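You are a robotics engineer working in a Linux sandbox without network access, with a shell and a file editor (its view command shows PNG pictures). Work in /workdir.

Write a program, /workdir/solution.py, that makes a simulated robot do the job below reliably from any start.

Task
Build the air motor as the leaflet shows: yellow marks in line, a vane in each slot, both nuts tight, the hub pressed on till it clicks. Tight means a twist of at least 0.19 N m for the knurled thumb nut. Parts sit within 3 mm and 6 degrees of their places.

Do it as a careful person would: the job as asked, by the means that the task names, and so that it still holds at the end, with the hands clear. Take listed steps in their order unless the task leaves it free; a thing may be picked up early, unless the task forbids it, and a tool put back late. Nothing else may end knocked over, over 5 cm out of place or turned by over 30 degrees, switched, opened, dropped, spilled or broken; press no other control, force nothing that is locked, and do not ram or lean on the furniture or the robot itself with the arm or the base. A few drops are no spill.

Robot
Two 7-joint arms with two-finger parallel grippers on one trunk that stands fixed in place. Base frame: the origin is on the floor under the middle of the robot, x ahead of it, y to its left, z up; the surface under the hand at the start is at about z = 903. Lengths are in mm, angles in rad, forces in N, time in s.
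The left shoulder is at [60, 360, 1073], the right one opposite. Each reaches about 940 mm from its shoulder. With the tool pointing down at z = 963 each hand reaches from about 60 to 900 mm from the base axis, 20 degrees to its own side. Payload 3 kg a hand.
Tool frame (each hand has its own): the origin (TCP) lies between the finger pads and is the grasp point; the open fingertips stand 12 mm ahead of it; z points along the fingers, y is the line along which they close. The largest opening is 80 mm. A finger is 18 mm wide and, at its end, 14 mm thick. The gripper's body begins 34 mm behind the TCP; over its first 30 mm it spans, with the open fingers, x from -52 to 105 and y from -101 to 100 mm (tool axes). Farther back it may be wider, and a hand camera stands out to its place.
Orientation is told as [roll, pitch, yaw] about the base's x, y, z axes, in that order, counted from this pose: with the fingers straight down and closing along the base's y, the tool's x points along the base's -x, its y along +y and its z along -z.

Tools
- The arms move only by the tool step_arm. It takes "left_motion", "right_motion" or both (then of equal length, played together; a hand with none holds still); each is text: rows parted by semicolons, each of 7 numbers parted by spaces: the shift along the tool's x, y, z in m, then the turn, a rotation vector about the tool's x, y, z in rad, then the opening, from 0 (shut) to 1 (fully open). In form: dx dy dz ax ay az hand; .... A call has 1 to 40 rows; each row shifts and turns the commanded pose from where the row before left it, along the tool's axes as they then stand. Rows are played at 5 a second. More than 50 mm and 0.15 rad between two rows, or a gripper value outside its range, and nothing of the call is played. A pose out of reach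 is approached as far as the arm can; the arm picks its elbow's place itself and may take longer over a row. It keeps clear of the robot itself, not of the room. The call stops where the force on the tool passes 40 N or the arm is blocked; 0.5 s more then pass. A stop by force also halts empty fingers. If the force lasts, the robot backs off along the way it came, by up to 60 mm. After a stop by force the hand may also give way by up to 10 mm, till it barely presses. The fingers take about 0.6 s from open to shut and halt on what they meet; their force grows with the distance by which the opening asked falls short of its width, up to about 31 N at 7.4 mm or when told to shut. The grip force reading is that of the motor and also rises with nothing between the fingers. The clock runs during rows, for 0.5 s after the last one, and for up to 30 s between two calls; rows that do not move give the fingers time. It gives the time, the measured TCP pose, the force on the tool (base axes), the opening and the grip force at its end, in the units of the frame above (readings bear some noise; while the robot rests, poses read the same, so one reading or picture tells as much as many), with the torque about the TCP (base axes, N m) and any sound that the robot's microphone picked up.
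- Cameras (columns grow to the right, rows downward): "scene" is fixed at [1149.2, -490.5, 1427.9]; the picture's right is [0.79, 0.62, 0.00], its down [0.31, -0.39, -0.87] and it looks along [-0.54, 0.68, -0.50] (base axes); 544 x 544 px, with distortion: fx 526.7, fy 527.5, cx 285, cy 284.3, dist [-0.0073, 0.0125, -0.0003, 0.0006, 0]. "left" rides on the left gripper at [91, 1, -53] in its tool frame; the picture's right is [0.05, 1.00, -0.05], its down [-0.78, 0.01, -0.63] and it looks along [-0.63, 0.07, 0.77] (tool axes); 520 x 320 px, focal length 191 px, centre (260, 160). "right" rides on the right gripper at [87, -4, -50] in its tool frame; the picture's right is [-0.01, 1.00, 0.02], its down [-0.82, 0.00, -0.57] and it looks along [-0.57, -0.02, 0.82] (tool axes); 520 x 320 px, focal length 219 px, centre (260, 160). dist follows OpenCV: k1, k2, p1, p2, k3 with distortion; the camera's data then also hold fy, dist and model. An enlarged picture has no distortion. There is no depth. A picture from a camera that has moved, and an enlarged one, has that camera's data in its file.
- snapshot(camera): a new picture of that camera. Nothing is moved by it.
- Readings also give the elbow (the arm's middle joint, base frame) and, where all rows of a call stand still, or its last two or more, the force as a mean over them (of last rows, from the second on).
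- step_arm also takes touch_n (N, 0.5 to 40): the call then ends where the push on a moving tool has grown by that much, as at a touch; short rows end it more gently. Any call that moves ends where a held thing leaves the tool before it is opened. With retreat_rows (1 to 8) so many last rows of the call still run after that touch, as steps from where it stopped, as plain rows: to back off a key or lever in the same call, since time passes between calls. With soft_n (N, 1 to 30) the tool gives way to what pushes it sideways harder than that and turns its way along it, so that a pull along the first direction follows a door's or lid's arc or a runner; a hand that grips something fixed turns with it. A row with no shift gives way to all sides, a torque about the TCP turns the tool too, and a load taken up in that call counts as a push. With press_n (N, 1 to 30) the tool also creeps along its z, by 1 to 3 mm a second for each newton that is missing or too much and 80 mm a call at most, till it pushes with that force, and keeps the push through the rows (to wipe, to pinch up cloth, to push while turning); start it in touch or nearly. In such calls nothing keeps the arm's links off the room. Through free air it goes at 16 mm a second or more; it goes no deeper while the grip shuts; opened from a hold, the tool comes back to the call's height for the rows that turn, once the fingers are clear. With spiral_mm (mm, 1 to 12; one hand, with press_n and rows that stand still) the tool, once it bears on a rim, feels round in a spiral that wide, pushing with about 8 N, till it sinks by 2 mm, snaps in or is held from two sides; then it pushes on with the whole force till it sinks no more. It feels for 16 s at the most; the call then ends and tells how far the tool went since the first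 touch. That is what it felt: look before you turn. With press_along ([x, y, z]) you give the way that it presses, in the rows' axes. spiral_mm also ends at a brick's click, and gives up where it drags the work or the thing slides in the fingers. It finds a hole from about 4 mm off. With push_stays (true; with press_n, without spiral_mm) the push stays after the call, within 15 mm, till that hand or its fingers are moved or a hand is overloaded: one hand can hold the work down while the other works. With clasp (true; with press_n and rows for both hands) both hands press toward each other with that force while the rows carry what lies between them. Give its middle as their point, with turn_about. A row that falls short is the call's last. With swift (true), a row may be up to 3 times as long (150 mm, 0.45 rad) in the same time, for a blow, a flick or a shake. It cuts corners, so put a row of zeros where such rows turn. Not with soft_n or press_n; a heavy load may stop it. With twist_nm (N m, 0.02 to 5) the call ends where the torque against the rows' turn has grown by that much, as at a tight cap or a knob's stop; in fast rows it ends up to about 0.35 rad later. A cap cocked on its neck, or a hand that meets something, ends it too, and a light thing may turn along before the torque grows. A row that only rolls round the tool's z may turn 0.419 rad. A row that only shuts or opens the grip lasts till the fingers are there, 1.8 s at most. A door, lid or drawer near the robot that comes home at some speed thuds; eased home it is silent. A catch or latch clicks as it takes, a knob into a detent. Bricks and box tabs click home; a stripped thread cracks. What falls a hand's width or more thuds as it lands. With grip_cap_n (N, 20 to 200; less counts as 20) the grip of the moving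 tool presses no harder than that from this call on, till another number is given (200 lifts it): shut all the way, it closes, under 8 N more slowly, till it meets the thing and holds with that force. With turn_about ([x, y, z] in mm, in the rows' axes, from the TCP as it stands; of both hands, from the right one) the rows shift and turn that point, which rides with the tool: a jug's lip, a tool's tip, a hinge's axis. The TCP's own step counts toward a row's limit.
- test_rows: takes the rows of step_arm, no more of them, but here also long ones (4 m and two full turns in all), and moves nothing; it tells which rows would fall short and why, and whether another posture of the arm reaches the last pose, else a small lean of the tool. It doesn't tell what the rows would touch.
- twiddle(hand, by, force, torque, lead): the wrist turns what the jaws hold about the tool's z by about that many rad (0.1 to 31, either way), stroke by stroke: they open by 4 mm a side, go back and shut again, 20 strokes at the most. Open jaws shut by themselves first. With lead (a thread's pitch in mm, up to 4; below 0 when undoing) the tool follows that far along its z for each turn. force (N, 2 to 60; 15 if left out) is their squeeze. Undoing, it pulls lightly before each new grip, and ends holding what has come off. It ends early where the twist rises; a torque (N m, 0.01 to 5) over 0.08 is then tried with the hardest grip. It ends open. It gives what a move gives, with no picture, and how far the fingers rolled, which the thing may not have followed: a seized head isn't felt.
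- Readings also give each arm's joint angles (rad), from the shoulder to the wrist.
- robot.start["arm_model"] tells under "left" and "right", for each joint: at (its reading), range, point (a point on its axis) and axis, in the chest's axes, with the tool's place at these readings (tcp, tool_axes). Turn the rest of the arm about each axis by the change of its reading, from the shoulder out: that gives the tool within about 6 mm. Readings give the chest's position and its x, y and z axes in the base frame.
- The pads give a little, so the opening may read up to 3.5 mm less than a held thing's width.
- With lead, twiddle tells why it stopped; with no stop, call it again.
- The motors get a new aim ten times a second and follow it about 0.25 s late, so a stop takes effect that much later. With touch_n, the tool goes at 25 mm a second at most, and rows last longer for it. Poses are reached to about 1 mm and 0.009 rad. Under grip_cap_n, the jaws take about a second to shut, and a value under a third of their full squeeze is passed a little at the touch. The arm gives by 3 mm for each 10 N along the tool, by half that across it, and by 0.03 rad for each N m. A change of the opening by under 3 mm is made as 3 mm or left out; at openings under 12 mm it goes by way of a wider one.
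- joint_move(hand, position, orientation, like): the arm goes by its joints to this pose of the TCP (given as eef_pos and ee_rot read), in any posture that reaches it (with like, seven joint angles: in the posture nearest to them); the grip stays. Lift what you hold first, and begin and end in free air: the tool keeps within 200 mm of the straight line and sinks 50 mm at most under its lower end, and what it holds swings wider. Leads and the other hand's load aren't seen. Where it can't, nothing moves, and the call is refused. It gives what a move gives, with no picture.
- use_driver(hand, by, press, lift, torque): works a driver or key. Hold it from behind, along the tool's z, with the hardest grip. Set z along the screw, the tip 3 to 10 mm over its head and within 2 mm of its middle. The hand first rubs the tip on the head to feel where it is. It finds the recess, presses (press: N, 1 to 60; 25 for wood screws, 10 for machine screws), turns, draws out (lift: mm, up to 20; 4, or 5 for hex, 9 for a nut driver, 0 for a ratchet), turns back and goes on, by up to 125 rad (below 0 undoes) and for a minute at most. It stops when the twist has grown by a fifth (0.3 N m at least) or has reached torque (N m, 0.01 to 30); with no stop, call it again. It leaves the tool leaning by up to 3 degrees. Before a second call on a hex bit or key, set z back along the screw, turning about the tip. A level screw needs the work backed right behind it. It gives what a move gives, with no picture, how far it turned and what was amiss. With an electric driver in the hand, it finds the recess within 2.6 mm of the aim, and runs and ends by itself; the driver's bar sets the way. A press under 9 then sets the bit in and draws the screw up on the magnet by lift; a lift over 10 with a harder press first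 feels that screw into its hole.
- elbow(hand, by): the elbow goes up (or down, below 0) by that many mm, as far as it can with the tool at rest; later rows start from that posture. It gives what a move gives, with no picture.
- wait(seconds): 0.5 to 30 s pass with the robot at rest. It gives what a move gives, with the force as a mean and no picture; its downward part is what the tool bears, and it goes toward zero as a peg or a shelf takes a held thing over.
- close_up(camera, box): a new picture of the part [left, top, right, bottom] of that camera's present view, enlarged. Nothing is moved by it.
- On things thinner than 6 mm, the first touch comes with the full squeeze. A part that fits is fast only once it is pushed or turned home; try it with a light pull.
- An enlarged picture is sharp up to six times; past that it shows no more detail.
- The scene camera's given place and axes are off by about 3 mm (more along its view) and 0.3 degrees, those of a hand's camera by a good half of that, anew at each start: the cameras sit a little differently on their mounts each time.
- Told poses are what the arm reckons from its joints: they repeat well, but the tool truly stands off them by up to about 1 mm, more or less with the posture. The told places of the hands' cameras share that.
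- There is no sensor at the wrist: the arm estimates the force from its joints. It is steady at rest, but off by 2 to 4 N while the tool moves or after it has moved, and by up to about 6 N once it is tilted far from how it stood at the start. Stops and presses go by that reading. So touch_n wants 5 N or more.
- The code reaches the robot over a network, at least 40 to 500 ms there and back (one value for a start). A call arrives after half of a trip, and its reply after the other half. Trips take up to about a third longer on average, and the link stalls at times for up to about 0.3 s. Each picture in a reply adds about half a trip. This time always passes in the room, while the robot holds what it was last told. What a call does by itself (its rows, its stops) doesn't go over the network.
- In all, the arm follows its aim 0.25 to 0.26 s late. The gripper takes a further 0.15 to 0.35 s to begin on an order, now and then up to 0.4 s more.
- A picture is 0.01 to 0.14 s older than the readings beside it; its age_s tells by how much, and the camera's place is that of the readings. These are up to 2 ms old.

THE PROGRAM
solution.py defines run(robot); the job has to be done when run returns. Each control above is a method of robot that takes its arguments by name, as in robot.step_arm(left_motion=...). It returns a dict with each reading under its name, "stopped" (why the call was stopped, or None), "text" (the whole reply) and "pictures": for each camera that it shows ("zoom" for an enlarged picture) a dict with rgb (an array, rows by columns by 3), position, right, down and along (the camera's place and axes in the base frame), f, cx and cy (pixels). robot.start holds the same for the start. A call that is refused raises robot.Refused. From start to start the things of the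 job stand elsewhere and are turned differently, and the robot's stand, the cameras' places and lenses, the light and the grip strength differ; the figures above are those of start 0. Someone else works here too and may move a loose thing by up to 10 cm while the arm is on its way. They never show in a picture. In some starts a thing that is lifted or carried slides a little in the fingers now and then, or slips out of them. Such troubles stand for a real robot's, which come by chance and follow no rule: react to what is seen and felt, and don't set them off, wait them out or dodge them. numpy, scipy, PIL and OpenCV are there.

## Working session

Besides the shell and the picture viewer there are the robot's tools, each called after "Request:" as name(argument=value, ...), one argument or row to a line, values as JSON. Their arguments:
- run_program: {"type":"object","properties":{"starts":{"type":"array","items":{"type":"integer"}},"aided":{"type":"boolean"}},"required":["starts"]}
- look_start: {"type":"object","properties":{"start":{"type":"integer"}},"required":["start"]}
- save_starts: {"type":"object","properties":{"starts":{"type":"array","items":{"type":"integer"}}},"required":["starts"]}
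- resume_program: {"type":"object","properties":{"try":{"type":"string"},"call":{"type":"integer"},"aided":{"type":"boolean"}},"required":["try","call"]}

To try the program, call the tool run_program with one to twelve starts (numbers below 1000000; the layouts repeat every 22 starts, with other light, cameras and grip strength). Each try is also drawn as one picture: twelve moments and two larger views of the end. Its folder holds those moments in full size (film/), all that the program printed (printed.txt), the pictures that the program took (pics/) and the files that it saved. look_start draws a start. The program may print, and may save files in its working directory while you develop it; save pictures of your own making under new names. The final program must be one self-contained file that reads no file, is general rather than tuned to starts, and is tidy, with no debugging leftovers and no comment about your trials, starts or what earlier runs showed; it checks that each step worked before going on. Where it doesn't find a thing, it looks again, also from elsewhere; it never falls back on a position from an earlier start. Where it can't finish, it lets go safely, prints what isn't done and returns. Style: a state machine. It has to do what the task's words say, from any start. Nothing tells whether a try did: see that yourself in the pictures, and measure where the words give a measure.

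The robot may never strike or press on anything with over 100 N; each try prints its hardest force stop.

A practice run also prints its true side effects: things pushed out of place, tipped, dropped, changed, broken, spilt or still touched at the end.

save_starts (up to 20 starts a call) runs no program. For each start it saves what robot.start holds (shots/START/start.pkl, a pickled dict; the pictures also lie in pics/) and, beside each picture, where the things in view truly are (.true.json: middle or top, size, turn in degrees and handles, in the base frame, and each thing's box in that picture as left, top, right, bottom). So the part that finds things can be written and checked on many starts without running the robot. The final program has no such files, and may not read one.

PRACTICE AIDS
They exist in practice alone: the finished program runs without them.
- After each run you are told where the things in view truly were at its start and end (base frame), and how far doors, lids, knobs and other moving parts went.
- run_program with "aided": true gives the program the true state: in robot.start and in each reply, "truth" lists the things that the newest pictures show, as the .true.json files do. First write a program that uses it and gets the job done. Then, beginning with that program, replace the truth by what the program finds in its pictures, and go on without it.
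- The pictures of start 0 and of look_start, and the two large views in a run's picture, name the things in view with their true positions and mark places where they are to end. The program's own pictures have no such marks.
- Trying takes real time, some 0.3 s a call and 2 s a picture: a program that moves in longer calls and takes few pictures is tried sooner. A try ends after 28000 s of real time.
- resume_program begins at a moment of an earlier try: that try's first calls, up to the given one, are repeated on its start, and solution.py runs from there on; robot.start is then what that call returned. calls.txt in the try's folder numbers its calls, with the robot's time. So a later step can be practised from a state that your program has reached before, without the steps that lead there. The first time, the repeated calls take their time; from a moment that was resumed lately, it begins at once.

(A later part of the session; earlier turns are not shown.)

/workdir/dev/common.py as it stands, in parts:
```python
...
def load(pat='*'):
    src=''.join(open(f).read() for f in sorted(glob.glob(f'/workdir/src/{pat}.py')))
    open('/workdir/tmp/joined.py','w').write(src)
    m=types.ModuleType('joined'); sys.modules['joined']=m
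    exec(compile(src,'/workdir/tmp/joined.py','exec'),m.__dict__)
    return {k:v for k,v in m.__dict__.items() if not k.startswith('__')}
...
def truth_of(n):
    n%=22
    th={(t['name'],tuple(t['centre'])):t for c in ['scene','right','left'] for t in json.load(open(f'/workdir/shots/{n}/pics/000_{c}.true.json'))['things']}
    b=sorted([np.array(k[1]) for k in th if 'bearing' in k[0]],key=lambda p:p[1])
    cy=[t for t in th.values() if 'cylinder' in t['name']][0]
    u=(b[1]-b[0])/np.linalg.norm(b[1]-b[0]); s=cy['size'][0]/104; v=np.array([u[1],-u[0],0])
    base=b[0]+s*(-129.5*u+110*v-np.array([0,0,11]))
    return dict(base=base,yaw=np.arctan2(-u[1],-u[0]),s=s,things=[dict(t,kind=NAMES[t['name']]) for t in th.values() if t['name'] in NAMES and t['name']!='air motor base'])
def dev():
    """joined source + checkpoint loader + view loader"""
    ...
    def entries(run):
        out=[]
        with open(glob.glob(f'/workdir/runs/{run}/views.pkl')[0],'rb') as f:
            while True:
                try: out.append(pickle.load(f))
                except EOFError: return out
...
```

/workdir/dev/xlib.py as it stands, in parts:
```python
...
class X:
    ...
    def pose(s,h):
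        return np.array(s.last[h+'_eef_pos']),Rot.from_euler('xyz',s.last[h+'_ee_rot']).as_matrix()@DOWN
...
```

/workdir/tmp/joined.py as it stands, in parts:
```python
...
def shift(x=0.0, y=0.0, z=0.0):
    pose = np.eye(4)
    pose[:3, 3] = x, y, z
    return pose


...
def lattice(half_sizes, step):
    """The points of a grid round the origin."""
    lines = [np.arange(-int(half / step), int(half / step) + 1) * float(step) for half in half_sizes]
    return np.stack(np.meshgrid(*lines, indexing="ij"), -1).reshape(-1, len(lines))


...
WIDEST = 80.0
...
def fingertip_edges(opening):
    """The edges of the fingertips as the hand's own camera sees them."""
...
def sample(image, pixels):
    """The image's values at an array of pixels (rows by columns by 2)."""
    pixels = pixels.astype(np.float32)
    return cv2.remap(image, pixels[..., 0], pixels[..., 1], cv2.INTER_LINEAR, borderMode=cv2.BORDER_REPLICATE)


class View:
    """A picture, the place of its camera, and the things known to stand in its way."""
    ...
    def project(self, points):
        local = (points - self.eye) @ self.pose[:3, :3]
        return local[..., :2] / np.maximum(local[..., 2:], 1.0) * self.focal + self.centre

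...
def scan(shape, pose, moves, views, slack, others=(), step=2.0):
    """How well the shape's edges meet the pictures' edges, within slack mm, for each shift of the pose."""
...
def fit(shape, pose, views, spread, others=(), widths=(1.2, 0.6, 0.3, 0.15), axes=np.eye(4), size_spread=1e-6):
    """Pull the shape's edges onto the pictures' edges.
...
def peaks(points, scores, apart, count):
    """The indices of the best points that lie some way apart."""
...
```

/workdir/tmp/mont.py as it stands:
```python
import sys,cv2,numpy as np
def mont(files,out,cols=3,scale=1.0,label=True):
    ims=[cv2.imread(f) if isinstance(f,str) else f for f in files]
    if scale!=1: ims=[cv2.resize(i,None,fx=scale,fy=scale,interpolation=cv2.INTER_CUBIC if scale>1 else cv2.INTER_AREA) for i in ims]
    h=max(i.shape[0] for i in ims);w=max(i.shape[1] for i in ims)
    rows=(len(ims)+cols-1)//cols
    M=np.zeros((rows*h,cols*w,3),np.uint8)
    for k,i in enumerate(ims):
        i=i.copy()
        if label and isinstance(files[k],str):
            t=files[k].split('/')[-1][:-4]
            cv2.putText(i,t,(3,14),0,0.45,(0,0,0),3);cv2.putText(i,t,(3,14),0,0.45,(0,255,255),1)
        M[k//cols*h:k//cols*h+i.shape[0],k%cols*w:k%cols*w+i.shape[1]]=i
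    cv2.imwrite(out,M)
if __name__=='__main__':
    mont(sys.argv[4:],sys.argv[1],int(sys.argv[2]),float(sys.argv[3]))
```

View /workdir/tmp/m.png

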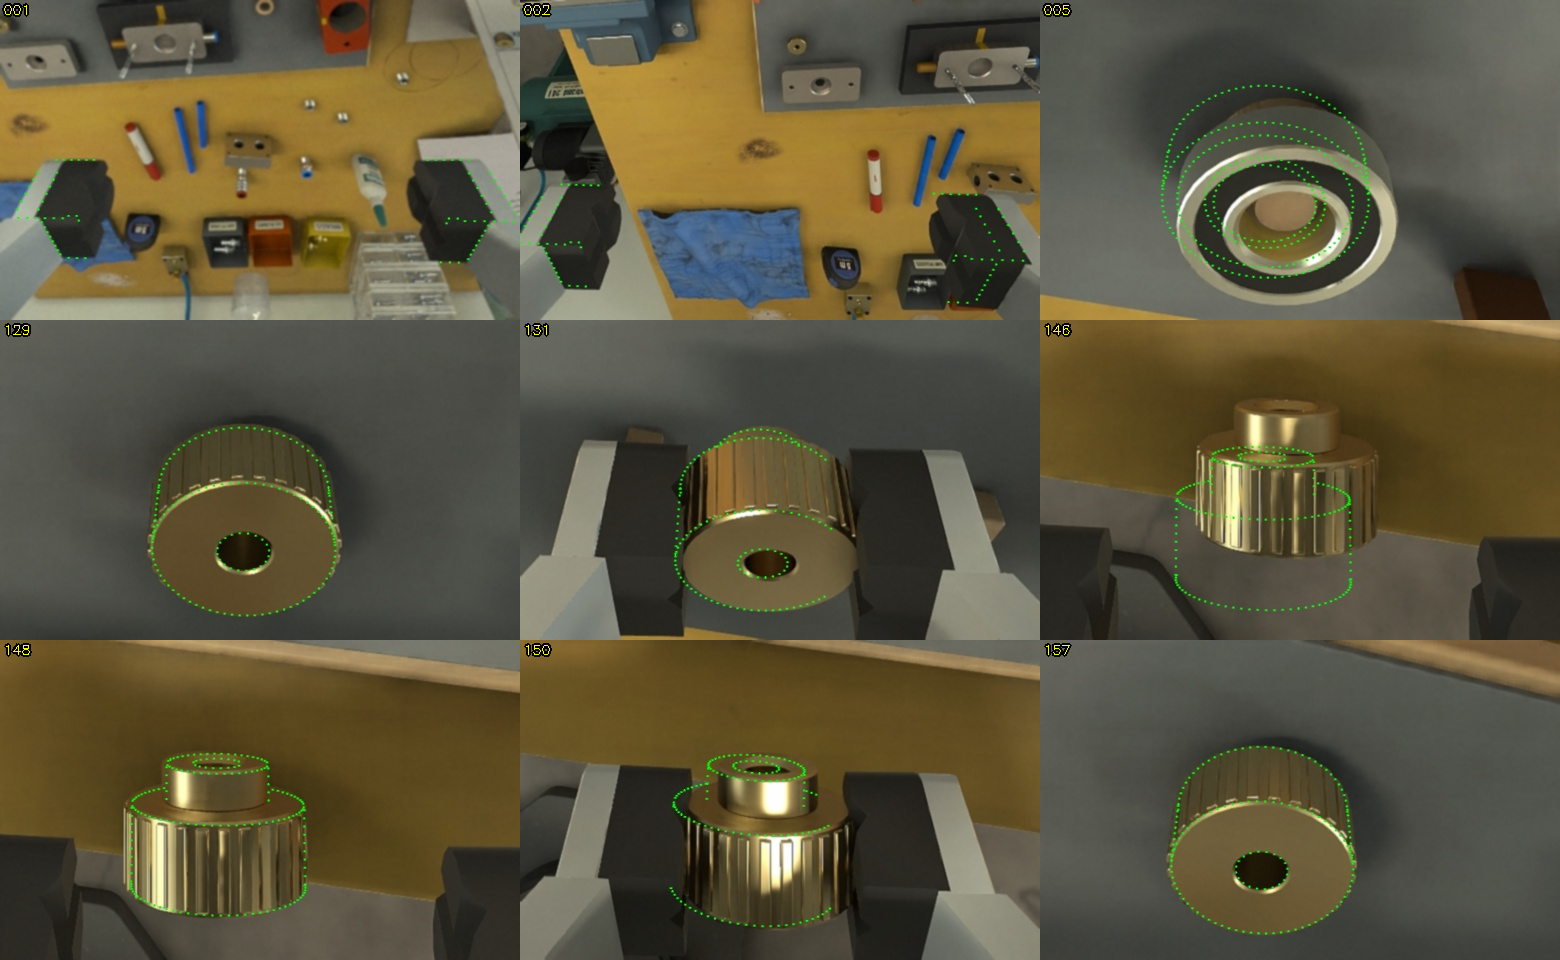

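```bash
cd /workdir && cat dev/common.py dev/ed.py; cat > dev/caltest.py <<'EOF'
from common import *
import glob
G=load('*'); globals().update(G)
for r in sorted(glob.glob('/workdir/runs/01[7-9]_*')+glob.glob('/workdir/runs/02[04]_*')):
    if not os.path.exists(r+'/views.pkl'): continue
    f=open(r+'/views.pkl','rb')
    for i in range(2):
        e=pickle.load(f)
        if e['state']!='RISE': continue
        v=View(dict(rgb=cv2.imdecode(e['png'],1),f=e['f'],cx=e['cx'],cy=e['cy']),e['pose'])
        tool,tips=e['tool'],fingertip_edges(WIDEST); t=time.time()
        moves=lattice((6.5,6.5,6.5),0.8); sc=scan(tips,tool,moves,[v],0.6,step=1.0)
        out=[]
        for k in peaks(moves,sc,2,4):
            fo=fit(tips,shift(*moves[k])@tool,[v],(2,2,2,.002,.002,.002),widths=(.8,.4,.2,.15))
            out.append(f"{sc[k]:.2f}/{fo.support:.2f}{((fo.pose-tool)[:3,3]@v.pose[:3,:3]).round(1)}")
        print(r[-8:],e['hand'][0],' '.join(out[:3]))
EOF
cd dev && python3 caltest.py
```

```text
import os,sys,pickle,glob,json,re,time
os.environ['OPENBLAS_NUM_THREADS']='1'
sys.path.insert(0,'/workdir/tmp')
from mont import mont
import types
def load(pat='*'):
    src=''.join(open(f).read() for f in sorted(glob.glob(f'/workdir/src/{pat}.py')))
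    open('/workdir/tmp/joined.py','w').write(src)
    m=types.ModuleType('joined'); sys.modules['joined']=m
    exec(compile(src,'/workdir/tmp/joined.py','exec'),m.__dict__)
    return {k:v for k,v in m.__dict__.items() if not k.startswith('__')}
import numpy as np,cv2
np.set_printoptions(precision=2,suppress=True,linewidth=200)
def draw(view,items,im=None,others=(),step=1.0,size=1.0):
    im=np.ascontiguousarray(view.rgb[...,::-1].clip(0,255).astype('u1')) if im is None else im
    for k,(shape,pose) in enumerate(items):
        for q in view.project(view.outline(shape,pose,step,others,size)[0]):
            if np.abs(q).max()<2000: cv2.circle(im,tuple(int(x) for x in np.round(q*16)),9,(0,255,0),-1,cv2.LINE_AA,4)
    return im
NAMES={'ball bearing':'bearing','slotted rotor':'rotor','red motor cylinder':'cylinder','rotor vane':'vane','motor end plate':'plate','knurled thumb nut':'nut','orange drive hub':'hub','air motor base':'base'}
def truth_of(n):
    n%=22
    th={(t['name'],tuple(t['centre'])):t for c in ['scene','right','left'] for t in json.load(open(f'/workdir/shots/{n}/pics/000_{c}.true.json'))['things']}
    b=sorted([np.array(k[1]) for k in th if 'bearing' in k[0]],key=lambda p:p[1])
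    cy=[t for t in th.values() if 'cylinder' in t['name']][0]
    u=(b[1]-b[0])/np.linalg.norm(b[1]-b[0]); s=cy['size'][0]/104; v=np.array([u[1],-u[0],0])
    base=b[0]+s*(-129.5*u+110*v-np.array([0,0,11]))
    return dict(base=base,yaw=np.arctan2(-u[1],-u[0]),s=s,things=[dict(t,kind=NAMES[t['name']]) for t in th.values() if t['name'] in NAMES and t['name']!='air motor base'])
def dev():
    """joined source + checkpoint loader + view loader"""
    G=load('*')
    class L(pickle.Unpickler):
        def persistent_load(s,p):
            k,_,n=p.partition(':')
            return {'robot':lambda:None,'none':lambda:None,'state':lambda:G['State'].__members__.get(n),'class':lambda:G[n],'step':lambda:[x for x in G['STEPS'] if x.name==n][0]}[k]()
    def ck(run,name): return L(open(glob.glob(f'/workdir/runs/{run}/ck/{name}*.pkl')[0],'rb')).load()
    def entries(run):
        out=[]
        with open(glob.glob(f'/workdir/runs/{run}/views.pkl')[0],'rb') as f:
            while True:
                try: out.append(pickle.load(f))
                except EOFError: return out
    def view(e):
        return G['View'](dict(e,rgb=cv2.imdecode(e['png'],1)),e['pose'],[(G['fingers'](round(e['width'])),e['tool'])])
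    G.update(ck=ck,entries=entries,mkview=view); return G
def edit(p,*pairs):
    import glob
    p=glob.glob('/workdir/src/'+p+'*')[0] if '/' not in p else p
    s=open(p).read()
    for a,b in pairs:
        if isinstance(a,tuple):
            assert s.count(a[0])==1,(p,a[0],s.count(a[0]))
            i=s.index(a[0]); j=s.index(a[1],i+1) if a[1] else len(s); s=s[:i]+b+s[j:]
        else:
            assert s.count(a)==1,(p,a,s.count(a)); s=s.replace(a,b)
    open(p,'w').write(s)
tart1100 l 0.55/0.77[ 1.5 -2.3 -1.7] 0.39/0.50[ 3.8 -4.1 -5.5] 0.38/0.42[-0.9 -0.3  2.4]
tart1100 r 0.59/0.78[ 1.4 -0.9  0. ] 0.41/0.48[-1.   0.   4.4] 0.40/0.45[ 3.6 -1.8 -4.1]
tart1102 l 0.57/0.81[-0.4 -0.8 -0.6] 0.41/0.46[-2.8  0.9  3.9] 0.39/0.57[ 1.8 -2.3 -4.9]
tart1102 r 0.56/0.77[-0.8 -2.2 -2. ] 0.39/0.45[-3.2 -0.4  2.3] 0.38/0.46[ 2.  -0.6  2.4]
tart1104 l 0.56/0.81[ 2.2 -1.3  0.9] 0.40/0.44[-0.3  0.8  5.2] 0.39/0.44[ 4.3 -3.2 -2.7]
tart1104 r 0.61/0.84[2.6 1.9 2.6] 0.44/0.46[-0.3  3.   7.2] 0.43/0.45[ 5.1  0.2 -1.5]
tart1105 l 0.53/0.81[ 1.8 -2.6 -3. ] 0.39/0.45[-0.6 -1.2  1.2] 0.36/0.43[ 4.3 -1.   0.9]
tart1105 r 0.53/0.80[ 2.1 -0.7 -4.1] 0.41/0.46[-0.7  0.9  0. ] 0.37/0.80[ 2.1 -0.6 -4.1]
tart1107 l 0.52/0.81[ 1.9 -2.4 -3.3] 0.41/0.48[-0.5 -0.3  0.6] 0.38/0.62[ 2.9 -3.1 -5. ]
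tart1107 r 0.56/0.76[ 0.7 -1.3  1.8] 0.39/0.42[-2.1  0.1  6.3] 0.37/0.46[3.1 0.4 6.5]
tart1108 l 0.40/0.72[ 0.1 -1.4 -1.6] 0.33/0.43[3.3 0.5 2.2] 0.30/0.41[-1.7  0.8  2.9]
tart1108 r 0.54/0.75[ 0.7 -2.5  1.5] 0.39/0.37[-1.8 -1.4  6.2] 0.38/0.46[ 3.5 -1.3  6.1]
tart1111 l 0.56/0.85[ 2.2 -0.8 -4.6] 0.42/0.44[-0.3  0.9 -0.4] 0.40/0.44[ 4.7  1.2 -0.5]
tart1111 r 0.50/0.77[ 2.6  1.  -2.7] 0.38/0.47[0.3 2.6 1.2] 0.36/0.48[-0.2 -0.4 -6.5]
tart1112 l 0.59/0.83[ 1.7 -0.7 -2.1] 0.41/0.47[-0.9  1.6  2. ] 0.39/0.44[4.1 1.3 2.1]
tart1112 r 0.59/0.75[-0.1  0.2  1.4] 0.41/0.46[ 2.5 -1.1 -2.8] 0.41/0.48[-3.   1.6  5.9]
tart1116 l 0.55/0.82[ 2.  -1.5  3.3] 0.41/0.53[ 4.1 -3.  -1.2] 0.41/0.47[-0.3  0.2  8. ]
tart1116 r 0.49/0.79[-0.3 -0.9 -2.9] 0.38/0.44[1.9 0.6 1.4] 0.35/0.40[-3.   1.1  0.8]
tart1117 l 0.57/0.78[ 1.8 -1.1 -2.5] 0.40/0.47[-0.7  0.5  1.7] 0.38/0.50[-0.8 -2.7 -6.5]
tart1117 r 0.57/0.77[ 1.  -0.9  1.6] 0.41/0.43[3.6 0.7 6.1] 0.40/0.43[-1.5  0.6  5.9]
tart1118 l 0.61/0.85[-1.7 -0.1  1.9] 0.43/0.45[-4.7  1.6  5.9] 0.42/0.45[0.2 2.1 6.1]
tart1118 r 0.54/0.78[ 0.4 -0.1 -0.7] 0.39/0.43[-2.3  1.5  3.5] 0.39/0.45[2.9 1.7 3.7]
tart1121 l 0.58/0.80[-0.2 -0.4  0.8] 0.42/0.47[-2.6  1.6  5.1] 0.37/0.45[2.3 1.5 4.8]
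tart1121 r 0.50/0.76[ 1.3 -1.3  0.2] 0.40/0.42[-0.8  0.2  4.4] 0.38/0.43[-1.3 -3.4 -3.3]
tart2201 l 0.48/0.77[ 2.8 -1.2  0.3] 0.35/0.49[0.3 0.8 4.6] 0.35/0.41[5.4 1.  4.5]
tart2201 r 0.53/0.74[-1.2 -0.7 -2.5] 0.36/0.46[ 1.3 -2.4 -6.3] 0.36/0.47[-3.8  1.   1.6]
tart2206 l 0.53/0.86[ 3.1  0.2 -2.7] 0.41/0.51[0.9 1.8 1.7] 0.37/0.42[5.8 2.5 1.4]
tart2206 r 0.59/0.81[ 0.6  1.7 -0.8] 0.42/0.47[-1.8  3.9  3.4] 0.42/0.43[3.3 3.8 3.5]
tart2209 l 0.58/0.82[ 1.5 -3.   0.7] 0.43/0.51[-0.9 -1.1  4.7] 0.40/0.59[ 3.7 -4.8 -3.3]
tart2209 r 0.59/0.77[-2.1 -1.2  2.2] 0.40/0.41[0.4 0.4 7.1] 0.40/0.41[-4.7  0.5  6.6]
tart2210 l 0.55/0.75[ 3.  -1.   0.2] 0.40/0.42[1.1 0.6 5.1] 0.35/0.45[ 4.6 -2.8 -3.9]
tart2210 r 0.52/0.83[ 1.8 -1.2 -5.8] 0.40/0.52[ 4.   0.4 -1.5] 0.38/0.45[-1.1  0.8 -1.9]
tart2200 l 0.61/0.86[ 0.1 -1.6 -0.4] 0.43/0.46[-2.8 -0.1  3.9] 0.40/0.47[2.2 0.4 3.9]
tart2200 r 0.57/0.86[ 2.2 -1.  -1.7] 0.44/0.51[-0.4  0.3  2.2] 0.44/0.51[4.7 0.7 2.7]
tart2201 l 0.48/0.77[ 2.8 -1.2  0.3] 0.35/0.41[5.4 1.  4.5] 0.35/0.49[0.3 0.8 4.6]
tart2201 r 0.53/0.74[-1.2 -0.7 -2.5] 0.36/0.46[ 1.3 -2.4 -6.3] 0.36/0.47[-3.8  1.   1.6]
tart2202 l 0.51/0.76[ 2.2 -2.8  0.2] 0.36/0.42[-0.2 -1.1  4.5] 0.35/0.42[ 4.4 -4.5 -3.6]
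tart2202 r 0.57/0.76[0.6 1.7 2.7] 0.38/0.37[ 3.3 -0.1 -1.5] 0.38/0.46[-1.5  0.5 -1.9]
tart2207 l 0.51/0.74[ 1.7 -1.1  2. ] 0.37/0.41[ 3.9 -3.1 -1.9] 0.37/0.40[-0.8  0.9  6.2]
tart2207 r 0.54/0.79[-0.4 -0.6  2.7] 0.40/0.40[-3.   1.   7.2] 0.37/0.39[ 2.  -2.3 -1.3]
tart2209 l 0.58/0.82[ 1.5 -3.1  0.7] 0.43/0.50[-0.9 -1.1  4.7] 0.40/0.59[ 3.7 -4.8 -3.3]
tart2209 r 0.59/0.78[-2.  -1.2  2.2] 0.41/0.44[-4.7  0.5  6.6] 0.41/0.42[0.4 0.5 7. ]
tart2210 l 0.55/0.77[ 3.  -1.   0.2] 0.40/0.43[1.1 0.6 5.1] 0.35/0.46[ 4.6 -2.8 -3.8]
tart2210 r 0.52/0.83[ 1.8 -1.2 -5.8] 0.40/0.52[ 4.   0.4 -1.5] 0.38/0.46[-1.1  0.8 -1.9]
tart2211 l 0.58/0.79[-0.3 -2.4  0.3] 0.39/0.43[-2.7 -0.7  4.6] 0.38/0.40[ 2.4 -0.6  4.2]
tart2211 r 0.55/0.83[-2.2  1.7 -4.6] 0.40/0.44[-4.4  3.5 -0.5] 0.37/0.54[-0.2 -0.4 -8.1]
tart2214 l 0.62/0.82[-0.1 -1.6  0.6] 0.44/0.47[-2.8  0.3  4.5] 0.42/0.46[ 2.5 -3.2 -3.1]
tart2214 r 0.61/0.82[-0.6  0.7 -3.2] 0.44/0.45[-3.   2.5  1.1] 0.41/0.36[2.  2.6 1.1]
```

```bash
cd /workdir && for r in runs/*/; do [ -f $r/log.txt ] && awk -v r=$(basename $r) '/^== /{s=$0} /^== carry/{n++} /^  #.*left the tool/{print r, "carries so far",n, s, substr($0,1,75)}' $r/log.txt; done | cut -c1-200; for r in runs/*/; do [ -f $r/log.txt ] && echo -n "$(basename $r):$(grep -c '^== carry' $r/log.txt) "; done
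```

```text
016_start1 carries so far 9 == recover (upper bearing) call 228 cpu 26   #229 426s step r 13r  p[ 689.8 -153.2 1027.4] F[ 0.   0.4 -1.8] T[ 0.22 -
016_start10 carries so far 9 == recover (upper bearing) call 239 cpu 27   #240 485s step r 13r  p[ 681.4  -41.2 1026.2] F[ 1.1 -1.  -1.9] T[ 0.09  
016_start15 carries so far 6 == carry (vane 3) call 160 cpu 20   #161 324s step r 18r  p[ 739.5 -243.9 1023.6] F[-2.1  0.6 -0.2] T[-0.12 -
016_start16 carries so far 1 == carry (lower bearing) call 55 cpu 8   #56 103s step r 13r  p[ 733.4  -86.9 1039.8] F[ 0.4 -1.3  0.4] T[ 0.16  0
016_start18 carries so far 3 == carry (cylinder) call 96 cpu 12   #97 155s step r 15r  p[ 761.6 -118.8 1068.9] F[0.5 0.6 1.1] T[-0.05  0.12
016_start21 carries so far 4 == carry (vane 1) call 112 cpu 16   #113 184s step l 16r  p[ 637.   152.7 1007.6] F[-0.4 -0.3 -2.1] T[-0.06 -
016_start3 carries so far 10 == recover (upper bearing) call 248 cpu 28   #249 503s step l 15r  p[ 751.3  203.  1033.8] F[ 1.1  0.9 -1.1] T[-0.22  
017_start1 carries so far 2 == carry (nut 2) call 267 cpu 4   #268 628s step r 15r  p[ 627.7 -344.   997.5] F[ 0.8  0.1 -1.8] T[0.11 0.
020_start2209 carries so far 6 == recover (cylinder) call 136 cpu 99   #138 288s step l 20r  p[ 654.   395.2 1238.5] F[0.2 1.9 0.4] T[-0.02 -0.1
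024_start2200 carries so far 6 == carry (rotor) call 143 cpu 101   #144 324s step l 13r  p[ 689.1  130.  1036. ] F[ 1.  -2.1  0.7] T[-0.2  -
024_start2202 carries so far 5 == carry (rotor) call 140 cpu 96   #141 339s step r 16r  p[ 657.9 -169.5 1000.1] F[-2.9 -0.7 -1.8] T[ 0.3  -
024_start2211 carries so far 11 == grasp (nut 1) call 598 cpu 148   #603 1312s step l 7r  p[ 706.7   35.4 1052.9] F[1.8 0.1 0.1] T[-0.11  0.2
008_start13:0 008_start14:0 008_start16:0 008_start5:0 009_start11:0 010_start1:0 011_start1:0 012_start1:2 012_start10:1 012_start18:4 013_start1:0 014_start1:2 014_start10:2 014_start6:6 015_start1:1 016_start0:1 016_start1:9 016_start10:9 016_start13:14 016_start15:6 016_start16:1 016_start18:3 016_start21:4 016_start3:10 016_start5:1 016_start7:2 017_start1:2 018_start1:2 019_start1100:0 019_start1102:0 019_start1104:0 019_start1105:0 019_start1107:0 019_start1108:0 019_start1111:0 019_start1112:0 019_start1116:0 019_start1117:0 019_start1118:0 019_start1121:0 020_start2201:13 020_start2206:16 020_start2209:12 020_start2210:1 021_start2206:0 022_start2206:0 023_start2206:0 024_start2200:18 024_start2201:11 024_start2202:15 024_start2207:12 024_start2209:11 024_start2210:10 024_start2211:20 024_start2214:10 
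```

```bash
cd /workdir && awk '/== grasp \(rotor\) call 135/,/== survey/' runs/024_start2200/log.txt | cut -c1-170;  awk '/== grasp \(rotor\) call 168/,/== check/' runs/024_start2200/log.txt | cut -c1-170; for s in 2201 2207; do grep -E '^== (ins[p]|sur|set)|INSPECT' runs/024_start$s/log.txt | cut -c1-50 | tr '\n' ';' | sed 's/call [0-9]* cpu [0-9]*//g; s/fit[0-9]* INSPECT//g'; echo; done
```

```text
== grasp (rotor) call 135 cpu 100
  #136 306s step l 9r  p[635.  196.6 971.7] F[-0.6 -1.   0.4] T[ 0.08 -0.04  0.01] w23.0 g0 q[0.07 2.12 0.34] 
  fit035 grasp ['rotor'] sup 0.83 d[-0.2   0.28  0.08] r[-0.14  0.38 -0.06] at[656.3  196.67 933.29] tilt 90.1
  #138 309s step l 14r {'touch_n': 8.0} p[634.1 196.5 935.9] F[ 0.6 -2.   1.5] T[ 0.14  0.03 -0.09] w23.0 g0 q[0.06 2.14 0.35] 
  left grasp -0.3
  #139 311s step l 2r  p[634.1 196.5 935.9] F[ 0.  -1.5  1.4] T[ 0.09 -0.02 -0.08] w10.5 g25 q[0.06 2.13 0.35] 
  #140 314s step l 12r  p[ 634.   196.6 1011.2] F[ 0.5 -0.6 -3.1] T[ 0.02  0.2  -0.22] w10.5 g25 q[0.07 2.08 0.33] 
  fit036 measure_held ['rotor'] sup 0.47 d[-0.09  0.15  0.15] r[-1.44  0.11 -0.82] at[ 649.75  196.68 1008.83] tilt 86.2
  fit037 measure_held ['rotor'] sup 0.03 d[-0.29  0.15 -0.23] r[1.14 3.82 0.15] at[640.1  196.45 987.81] tilt 11.5
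  fit038 measure_held ['rotor'] sup 0.74 d[ 0.08 -0.34  0.05] r[0.1  0.02 0.16] at[ 655.86  196.16 1008.87] tilt 90.2
== carry (rotor) call 141 cpu 100
  #142 322s step l 33r  p[664.2 199.2 991.2] F[ 1.5 -2.9 -1.2] T[-0.36  0.02  0.24] w10.5 g25 q[-0.    2.18 -0.97] 
  fit039 measure_held ['rotor'] sup 0.76 d[ 0.69 -0.02 -0.47] r[ 1.52  0.19 -0.28] at[657.82 197.56 969.04] tilt 23.9
  fit040 measure_held ['rotor'] sup 0.75 d[0.81 0.02 1.77] r[ 1.31  4.43 -0.22] at[658.08 197.6  970.18] tilt 23.6
== carry (rotor) call 143 cpu 101
  #144 324s step l 13r  p[ 689.1  130.  1036. ] F[ 1.  -2.1  0.7] T[-0.2  -0.02  0.  ] w0.0 g19 q[ 0.05  2.06 -0.96] stopped in row 5 (left hand): the held thing left the
Setback in CARRY: the left arm was stopped in row 5 (left hand): the held thing left the tool; the commanded pose is now the measured one
== recover (rotor) call 144 cpu 101
  #145 326s step l 2r  p[ 689.2  130.1 1036.1] F[ 1.  -1.9  0.8] T[-0.21  0.    0.  ] w10.0 g0 q[ 0.05  2.06 -0.96] 
  #146 328s step l 6r  p[ 689.   130.  1071.1] F[ 0.6 -2.5  0.5] T[-0.31 -0.17  0.07] w10.0 g0 q[ 0.05  2.06 -1.06] 
== survey (rotor) call 146 cpu 101
== grasp (rotor) call 168 cpu 137
  #169 393s step l 20r  p[588.6 180.2 971.7] F[ 0.4 -2.3  1.2] T[0.06 0.03 0.02] w23.0 g0 q[ 0.2   2.23 -2.78] 
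  fit042 grasp ['rotor'] sup 0.67 d[-0.01  0.1   0.33] r[-0.18  0.18 -0.14] at[615.98 174.74 933.89] tilt 90.2
  #171 397s step l 14r {'touch_n': 8.0} p[589.  180.2 936.7] F[ 1.1 -0.8  0.3] T[-0.08  0.04 -0.02] w23.0 g0 q[ 0.2   2.25 -2.74] 
  left grasp -0.0
  #172 398s step l 2r  p[589.  180.1 936.8] F[ 1.8 -1.4  0.2] T[-0.09  0.04 -0.03] w10.5 g25 q[ 0.2   2.25 -2.74] 
  #173 401s step l 12r  p[ 588.8  180.8 1011.9] F[ 0.  -1.9 -2.4] T[ 0.09  0.09 -0.41] w10.5 g25 q[ 0.22  2.2  -2.84] 
  fit043 measure_held ['rotor'] sup 0.86 d[ 0.53  0.48 -0.52] r[-0.2  -0.81 -0.1 ] at[ 616.49  174.78 1008.1 ] tilt 89.1
  fit044 measure_held ['rotor'] sup 0.13 d[-0.02 -0.84 -0.07] r[ 6.36  2.44 -2.31] at[597.59 184.47 983.14] tilt 23.7
  fit045 measure_held ['rotor'] sup 0.85 d[0.55 0.47 0.64] r[-0.14 -0.82 -0.1 ] at[ 616.51  174.77 1008.15] tilt 89.1
== carry (rotor) call 174 cpu 137
  #175 411s step l 40r  p[ 640.7  -90.8 1002. ] F[ 1.1 -2.8 -1.6] T[ 0.03  0.06 -0.1 ] w10.5 g25 q[-0.08  1.96 -0.52] 
  #176 413s step l 7r  p[ 633.2 -101.9  996.2] F[ 0.  -3.4 -0.8] T[ 0.06 -0.13  0.03] w10.5 g25 q[-0.1   1.91 -0.31] 
  fit046 measure_held ['rotor'] sup 0.81 d[ 0.3   0.09 -0.53] r[-1.57 -1.34 -0.35] at[ 624.5  -104.13  968.66] tilt 23.4
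  fit047 measure_held ['rotor'] sup 0.79 d[-0.02  0.08  2.43] r[-1.51 -5.43 -0.28] at[ 624.37 -104.08  968.69] tilt 23.4
== carry (rotor) call 177 cpu 138
  #178 418s step l 19r  p[706.8 208.7 997.6] F[ 1.2 -2.5 -2.5] T[-0.15 -0.15  0.08] w10.5 g25 q[-0.14  2.16 -0.3 ] 
  fit048 measure_held ['rotor'] sup 0.80 d[-0.1   0.01  0.15] r[-0.1   0.09  0.06] at[697.42 201.83 970.62] tilt 28.4
  fit049 measure_held ['rotor'] sup 0.80 d[-0.1   0.01  0.15] r[-0.1   0.09  0.06] at[697.42 201.83 970.62] tilt 28.4
== set_down (rotor) call 179 cpu 139
  #180 421s step l 7r {'touch_n': 8.0} p[707.2 208.8 980.9] F[ 0.5 -3.4 -2. ] T[-0.15 -0.24  0.17] w10.5 g25 q[-0.07  2.17 -0.24] 
  left lay_down -1.0
  #181 422s step l 2r  p[707.2 209.4 981.2] F[ 0.9 -2.4 -0.1] T[-0.22 -0.26  0.08] w17.5 g0 q[-0.06  2.17 -0.23] 
  #182 424s step l 8r  p[ 706.9  208.4 1026.6] F[ 0.2 -2.   1.1] T[-0.17  0.   -0.01] w17.5 g0 q[-0.32  2.13 -0.44] 
== inspect (rotor) call 182 cpu 139
  #183 429s step l 16r  p[ 670.4  119.7 1051.6] F[-0.8 -0.6 -0.3] T[ 0.05 -0.15  0.03] w80.0 g0 q[-0.57  1.65 -0.55] 
  #185 434s step l 17r  p[ 614.3  230.3 1051.2] F[ 0.  -2.3  0.5] T[ 0.32  0.05 -0.06] w80.0 g0 q[-0.43  2.02 -2.16] 
  found rotor 1s 0.83 [699. 202. 950.] t26
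  fit050 INSPECT rotor 0.83
== plan (rotor) call 186 cpu 140
  plan 0.3s left cost 0.54 grip 0.00 at[ 0.78  0.   61.19] z[-0.26  0.   -0.97] pick 0.23 z[-0.17 -0.1  -0.98] x[ 0.84  0.5  -0.2 ]
== grasp (rotor) call 186 cpu 141
  #187 439s step l 8r  p[ 707.6  206.7 1007.3] F[ 0.1 -1.8  0.7] T[ 0.28 -0.05 -0.09] w22.8 g0 q[-0.38  1.49 -2.56] 
  fit051 grasp ['rotor'] sup 0.68 d[-0.07  0.31 -0.02] r[ 0.07  0.07 -0.13] at[698.54 201.93 950.31] tilt 26.4
  #189 442s step l 14r {'touch_n': 8.0} p[707.5 207.  972.3] F[-0.9  0.   1. ] T[ 0.22 -0.07  0.04] w22.8 g0 q[-0.37  1.53 -2.58] 
  left grasp -0.4
  #190 444s step l 2r  p[707.6 207.  972.5] F[-0.9  0.1  1.1] T[ 0.21 -0.08  0.04] w11.0 g24 q[-0.37  1.53 -2.58] 
  #191 447s step l 12r  p[ 707.3  207.1 1047.3] F[-0.7 -1.1 -2.6] T[ 0.2   0.09 -0.13] w11.0 g25 q[-0.36  1.43 -2.55] 
  fit052 measure_held ['rotor'] sup 0.73 d[ 1.03  0.05 -1.01] r[ 0.11 -0.41  0.19] at[ 698.9   202.74 1025.18] tilt 26.9
  fit053 measure_held ['rotor'] sup 0.73 d[ 1.04 -0.08 -0.23] r[ 0.08 -0.72  0.06] at[ 699.12  202.86 1025.34] tilt 27.1
  fit054 measure_held ['rotor'] sup 0.74 d[ 1.27  0.06 -0.05] r[ 0.11 -0.63  0.14] at[ 699.14  202.87 1025.37] tilt 27.1
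== carry (rotor) call 192 cpu 141
  #193 451s step l 15r  p[ 703.9   28.6 1016. ] F[ 0.1 -0.5 -2. ] T[-0.13 -0.28 -0.11] w11.0 g25 q[-0.32  1.64 -2.66] 
  fit055 measure_held ['rotor'] sup 0.74 d[-0.03  0.01  0.03] r[0.03 0.08 0.  ] at[705.77  28.3  992.43] tilt 0.2
  fit056 measure_held ['rotor'] sup 0.74 d[-0.03  0.01  0.03] r[0.03 0.08 0.  ] at[705.77  28.3  992.43] tilt 0.2
== insert (rotor) call 194 cpu 141
  fit057 sight_motor ['base'] sup 0.86 d[ 0.43 -0.65  0.34] r[-0.   -0.   -0.21] at[706.14  27.72 961.87] tilt 0.0
  #196 453s step l 3r  p[ 703.7   27.4 1012.6] F[ 0.2 -0.4 -1. ] T[-0.09 -0.26 -0.05] w11.0 g25 q[-0.31  1.64 -2.67] 
  #197 455s step l 6r {'touch_n': 8.0} p[705.   27.8 999.5] F[0.8 0.1 0.1] T[ 0.16 -0.21 -0.05] w11.0 g25 q[-0.31  1.64 -2.67] 
  left insert 0.4
  #198 457s step l 2r  p[704.4  27.6 999.6] F[ 0.3 -1.2  0.9] T[ 0.12 -0.12 -0.04] w18.0 g0 q[-0.31  1.64 -2.66] 
  #199 459s step l 8r  p[ 704.1   28.1 1043.9] F[ 0.3 -1.2 -0.2] T[ 0.1  -0.04 -0.04] w18.0 g0 q[-0.3   1.59 -2.66] 
== check (rotor) call 199 cpu 141
== survey (lower bearing) ;== inspect (lower bearing) ;   bearing 0.96;== inspect (rotor) ;   rotor 0.71;== inspect (cylinder) ;   cylinder 0.84;== set_down (cylinder) ;== inspect (cylinder) ;   cylinder 0.93;== inspect (vane 1) ;   vane 0.00;== survey (vane 1) ;== inspect (vane 1) ;   vane 0.84;== inspect (vane 2) ;   vane 0.91;== inspect (vane 3) ;   vane 0.92;== inspect (vane 4) ;   vane 0.13;== inspect (vane 4) ;   vane 0.05;== inspect (vane 4) ;   vane 0.00;== inspect (vane 4) ;   vane 0.76;== inspect (end plate) ;   plate 0.88;== inspect (upper bearing) ;   bearing 0.96;== inspect (nut 1) ;   nut 0.55;== inspect (nut 1) ;   nut 0.47;== inspect (nut 1) ;   nut 0.03;== inspect (nut 1) ;   nut 0.02;== inspect (nut 1) ;   nut 0.48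;== inspect (nut 1) ;   nut 0.01;== inspect (nut 1) ;   nut 0.01;== inspect (nut 1) ;   nut 0.18;== inspect (nut 1) ;   nut 0.39;== inspect (nut 1) ;   nut 0.54;
== survey (lower bearing) ;== inspect (lower bearing) ;   bearing 0.94;== inspect (rotor) ;   rotor 0.77;== inspect (cylinder) ;   cylinder 0.91;== inspect (cylinder) ;   cylinder 0.87;== set_down (cylinder) ;== inspect (cylinder) ;   cylinder 0.88;== inspect (vane 1) ;   vane 0.95;== inspect (vane 2) ;   vane 0.94;== inspect (vane 3) ;   vane 0.94;== inspect (vane 4) ;   vane 0.95;== inspect (end plate) ;   plate 0.92;== inspect (upper bearing) ;   bearing 0.94;== inspect (nut 1) ;   nut 0.48;== inspect (nut 1) ;   nut 0.53;== inspect (nut 1) ;   nut 0.39;== inspect (nut 1) ;   nut 0.33;== inspect (nut 1) ;   nut 0.00;== inspect (nut 1) ;   nut 0.87;== set_down (nut 1) ;== inspect (nut 1) ;   nut 0.82;
```

```bash
cd /workdir && grep -B1 'INSPECT nut' runs/024_start2201/log.txt | head -6;  grep -B1 'INSPECT nut' runs/024_start2207/log.txt | grep -v '^--'; grep -h 'INSPECT nut' runs/024_*/log.txt | wc -l; grep -B1 'INSPECT vane 0.[01]' runs/024_start2201/log.txt; grep 'found vane.*|' runs/024_start2201/log.txt; python3 tmp/mont.py tmp/m.png 2 0.75 $(for s in 2201 2207; do grep 'INSPECT nut' runs/024_start$s/log.txt | head -4 | sed "s|.*fit\([0-9]*\) .*|runs/024_start$s/fits/\1.jpg|"; done)
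```

```text
  found nut 1s 0.55 [ 545. -408.  911.] t1
  fit113 INSPECT nut 0.55
--
  found nut 1s 0.47 [ 588. -445.  911.] t2
  fit114 INSPECT nut 0.47
--
  found nut 1s 0.48 [733. -56. 912.] t174
  fit110 INSPECT nut 0.48
  found nut 1s 0.53 [ 841. -435.  902.] t2
  fit111 INSPECT nut 0.53
  found nut 1s 0.39 [ 650. -201.  914.] t56
  fit112 INSPECT nut 0.39
  found nut 1s 0.33 [ 651. -158.  911.] t84
  fit113 INSPECT nut 0.33
  found nut 0s 0.00 [780. 140. 903.] t41
  fit114 INSPECT nut 0.00
  found nut 1s 0.87 [ 855. -216.  905.] t90
  fit115 INSPECT nut 0.87
  found nut 1s 0.82 [ 669. -415.  916.] t49
  fit122 INSPECT nut 0.82
31
  found vane 0s 0.00 [833.  30. 910.] t1
  fit042 INSPECT vane 0.00
--
  found vane 0s 0.13 [ 869. -242.  909.] t15
  fit077 INSPECT vane 0.13
--
  found vane 0s 0.05 [ 910. -138.  909.] t3
  fit078 INSPECT vane 0.05
--
  found vane 0s 0.00 [ 942. -147.  910.] t4
  fit079 INSPECT vane 0.00
  found vane 4s 0.88 [833.  30. 910.] t1 | 0.72 [ 572. -295.  921.] t2 | 0.69 [ 595. -154.  921.] t0 | 0.65 [ 596. -182.  921.] t2 | 0.59 [862.  69. 910.] t2 | 0.53 [885.  65. 910.] t1
  found vane 3s 0.50 [ 915. -140.  910.] t3 | 0.49 [ 937. -147.  910.] t3 | 0.45 [ 743. -113.  910.] t88 | 0.40 [ 736. -111.  929.] t87 | 0.28 [889.  64. 907.] t6 | 0.26 [883.  65. 891.] t89
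```

View /workdir/tmp/m.png

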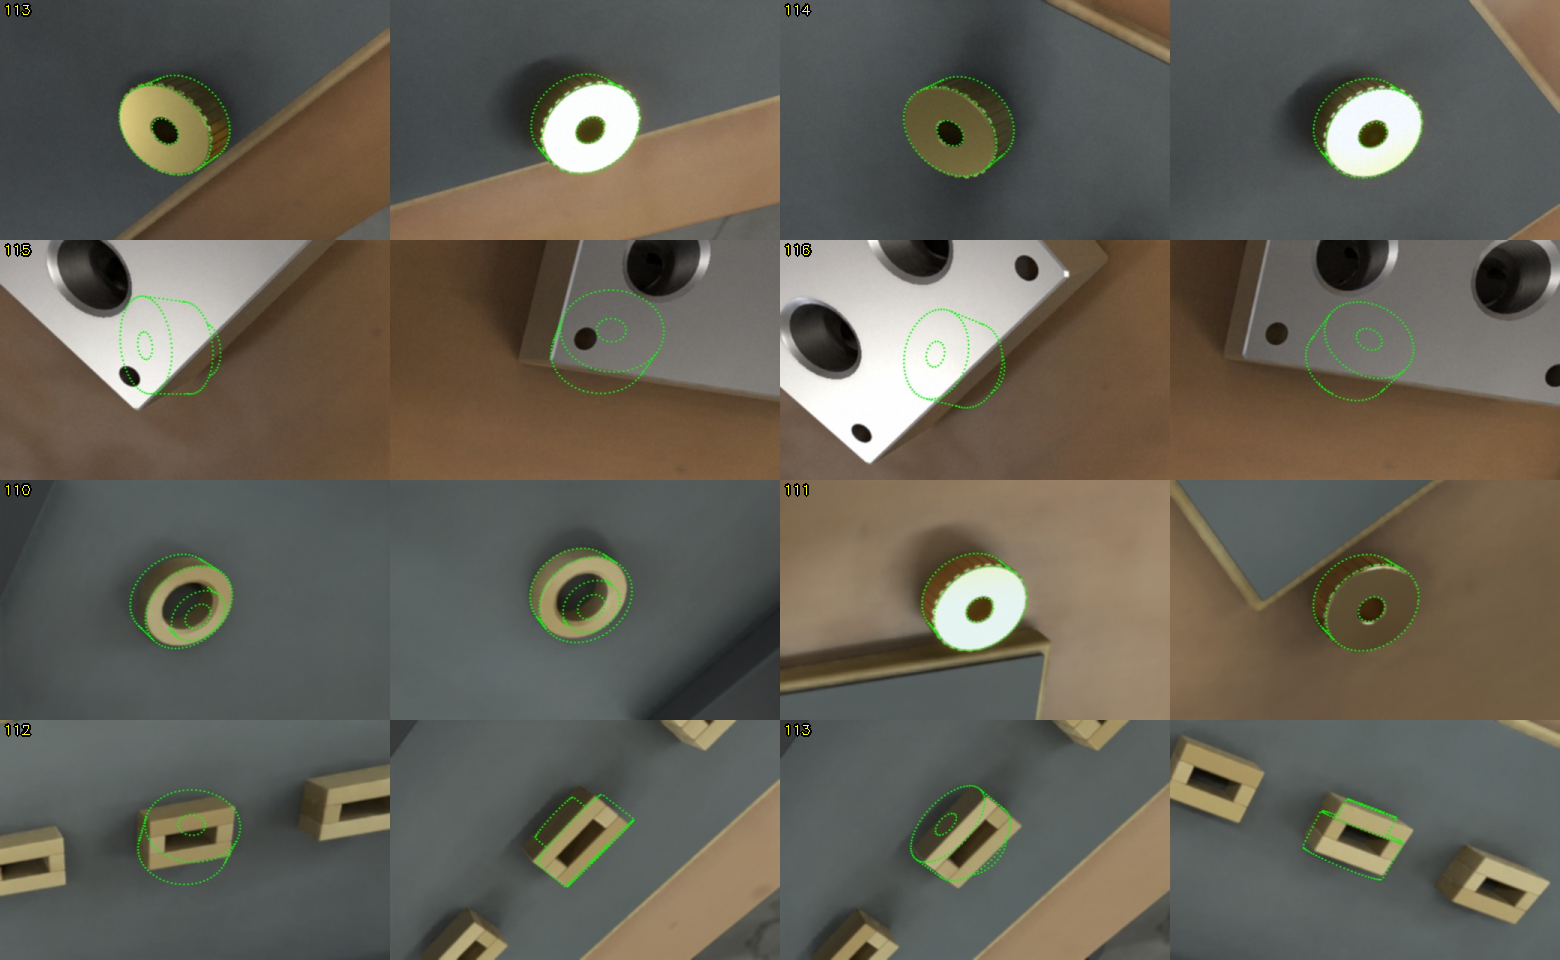

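```bash
cd /workdir && ls runs | tr '\n' ' ' | cut -c1-1500; cat > dev/ortho.py <<'EOF'
from common import *
globals().update(dev())
ims=[]
for run in sys.argv[1:]:
    E=[e for e in entries(run) if e['state']=='SURVEY' and e['f']>300][:18]
    n=int(run.split('start')[1]); T=truth_of(n); c=T['base']
    ys,xs=np.meshgrid(c[1]+np.arange(380,-380,-1.),c[0]+np.arange(240,-220,-1.))
    P=np.dstack([xs,ys,0*xs+c[2]+5]); im=np.zeros(P.shape); best=np.zeros(P.shape[:2])
    for e in E:
        v=mkview(e); px=v.project(P); m=np.minimum(px,v.size-px).min(-1); k=m>best; best[k]=m[k]; im[k]=sample(v.rgb,px)[k]
    im=np.ascontiguousarray(im[...,::-1].astype('u1'))
    for sy in (360,-360):
        for r,col in ((790,(0,255,0)),(900,(0,0,255))): cv2.circle(im,(int(c[1]+380-sy),int(c[0]+240-60)),r,col,1)
    cv2.putText(im,str(n%22),(5,20),0,.7,(0,255,255),2); ims.append(im)
if len(ims)%2: ims.append(0*im)
cv2.imwrite('/workdir/tmp/m.png',np.vstack([np.hstack(ims[k:k+2]) for k in range(0,len(ims),2)]))
EOF
cd dev; python3 ortho.py 016_start3 019_start1105 019_start1112 019_start1116 019_start1121 016_start15; python3 -c "
import pickle,numpy as np
s=pickle.load(open('/workdir/shots/0/start.pkl','rb'));m=s['arm_model']['left']
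for k in m: print(k,np.round(m[k],2).tolist())"
```

```text
003_start11 005_start0 006_start0 007_start11 008_start13 008_start14 008_start16 008_start5 009_start11 010_start1 011_start1 012_start1 012_start10 012_start18 013_start1 014_start1 014_start10 014_start6 015_start1 016_start0 016_start1 016_start10 016_start13 016_start15 016_start16 016_start18 016_start21 016_start3 016_start5 016_start7 017_start1 018_start1 019_start1100 019_start1102 019_start1104 019_start1105 019_start1107 019_start1108 019_start1111 019_start1112 019_start1116 019_start1117 019_start1118 019_start1121 020_start2201 020_start2206 020_start2209 020_start2210 021_start2206 022_start2206 023_start2206 024_start2200 024_start2201 024_start2202 024_start2207 024_start2209 024_start2210 024_start2211 024_start2214 
at [0.09, -0.49, 0.14, 2.28, 0.06, 1.35, 0.2]
range [[-2.86, 2.86], [-1.73, 1.73], [-2.86, 2.86], [0.1, 3.04], [-2.86, 2.86], [-0.58, 3.12], [-3.65, 2.08]]
point [[60.0, 360.0, 0.0], [60.0, 360.0, 0.0], [-88.8, 374.0, 278.4], [-18.2, 355.7, 317.1], [365.3, 271.2, 311.9], [365.3, 271.2, 311.9], [451.6, 253.7, 205.0]]
axis [[0.0, 0.0, -1.0], [0.09, 1.0, 0.0], [0.47, -0.04, -0.88], [0.22, 0.97, 0.07], [-0.96, 0.2, 0.22], [0.2, 0.98, 0.0], [-0.0, -0.0, 1.0]]Traceback (most recent call last):
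  File "<string>", line 4, in <module>
    for k in m: print(k,np.round(m[k],2).tolist())
                        ~~~~~~~~^^^^^^^^
    return _wrapfunc(a, 'round', decimals=decimals, out=out)
    return _wrapit(obj, method, *args, **kwds)
    result = getattr(arr, method)(*args, **kwds)
numpy._core._exceptions._UFuncOutputCastingError: Cannot cast ufunc 'multiply' output from dtype('float64') to dtype('bool') with casting rule 'same_kind'
```

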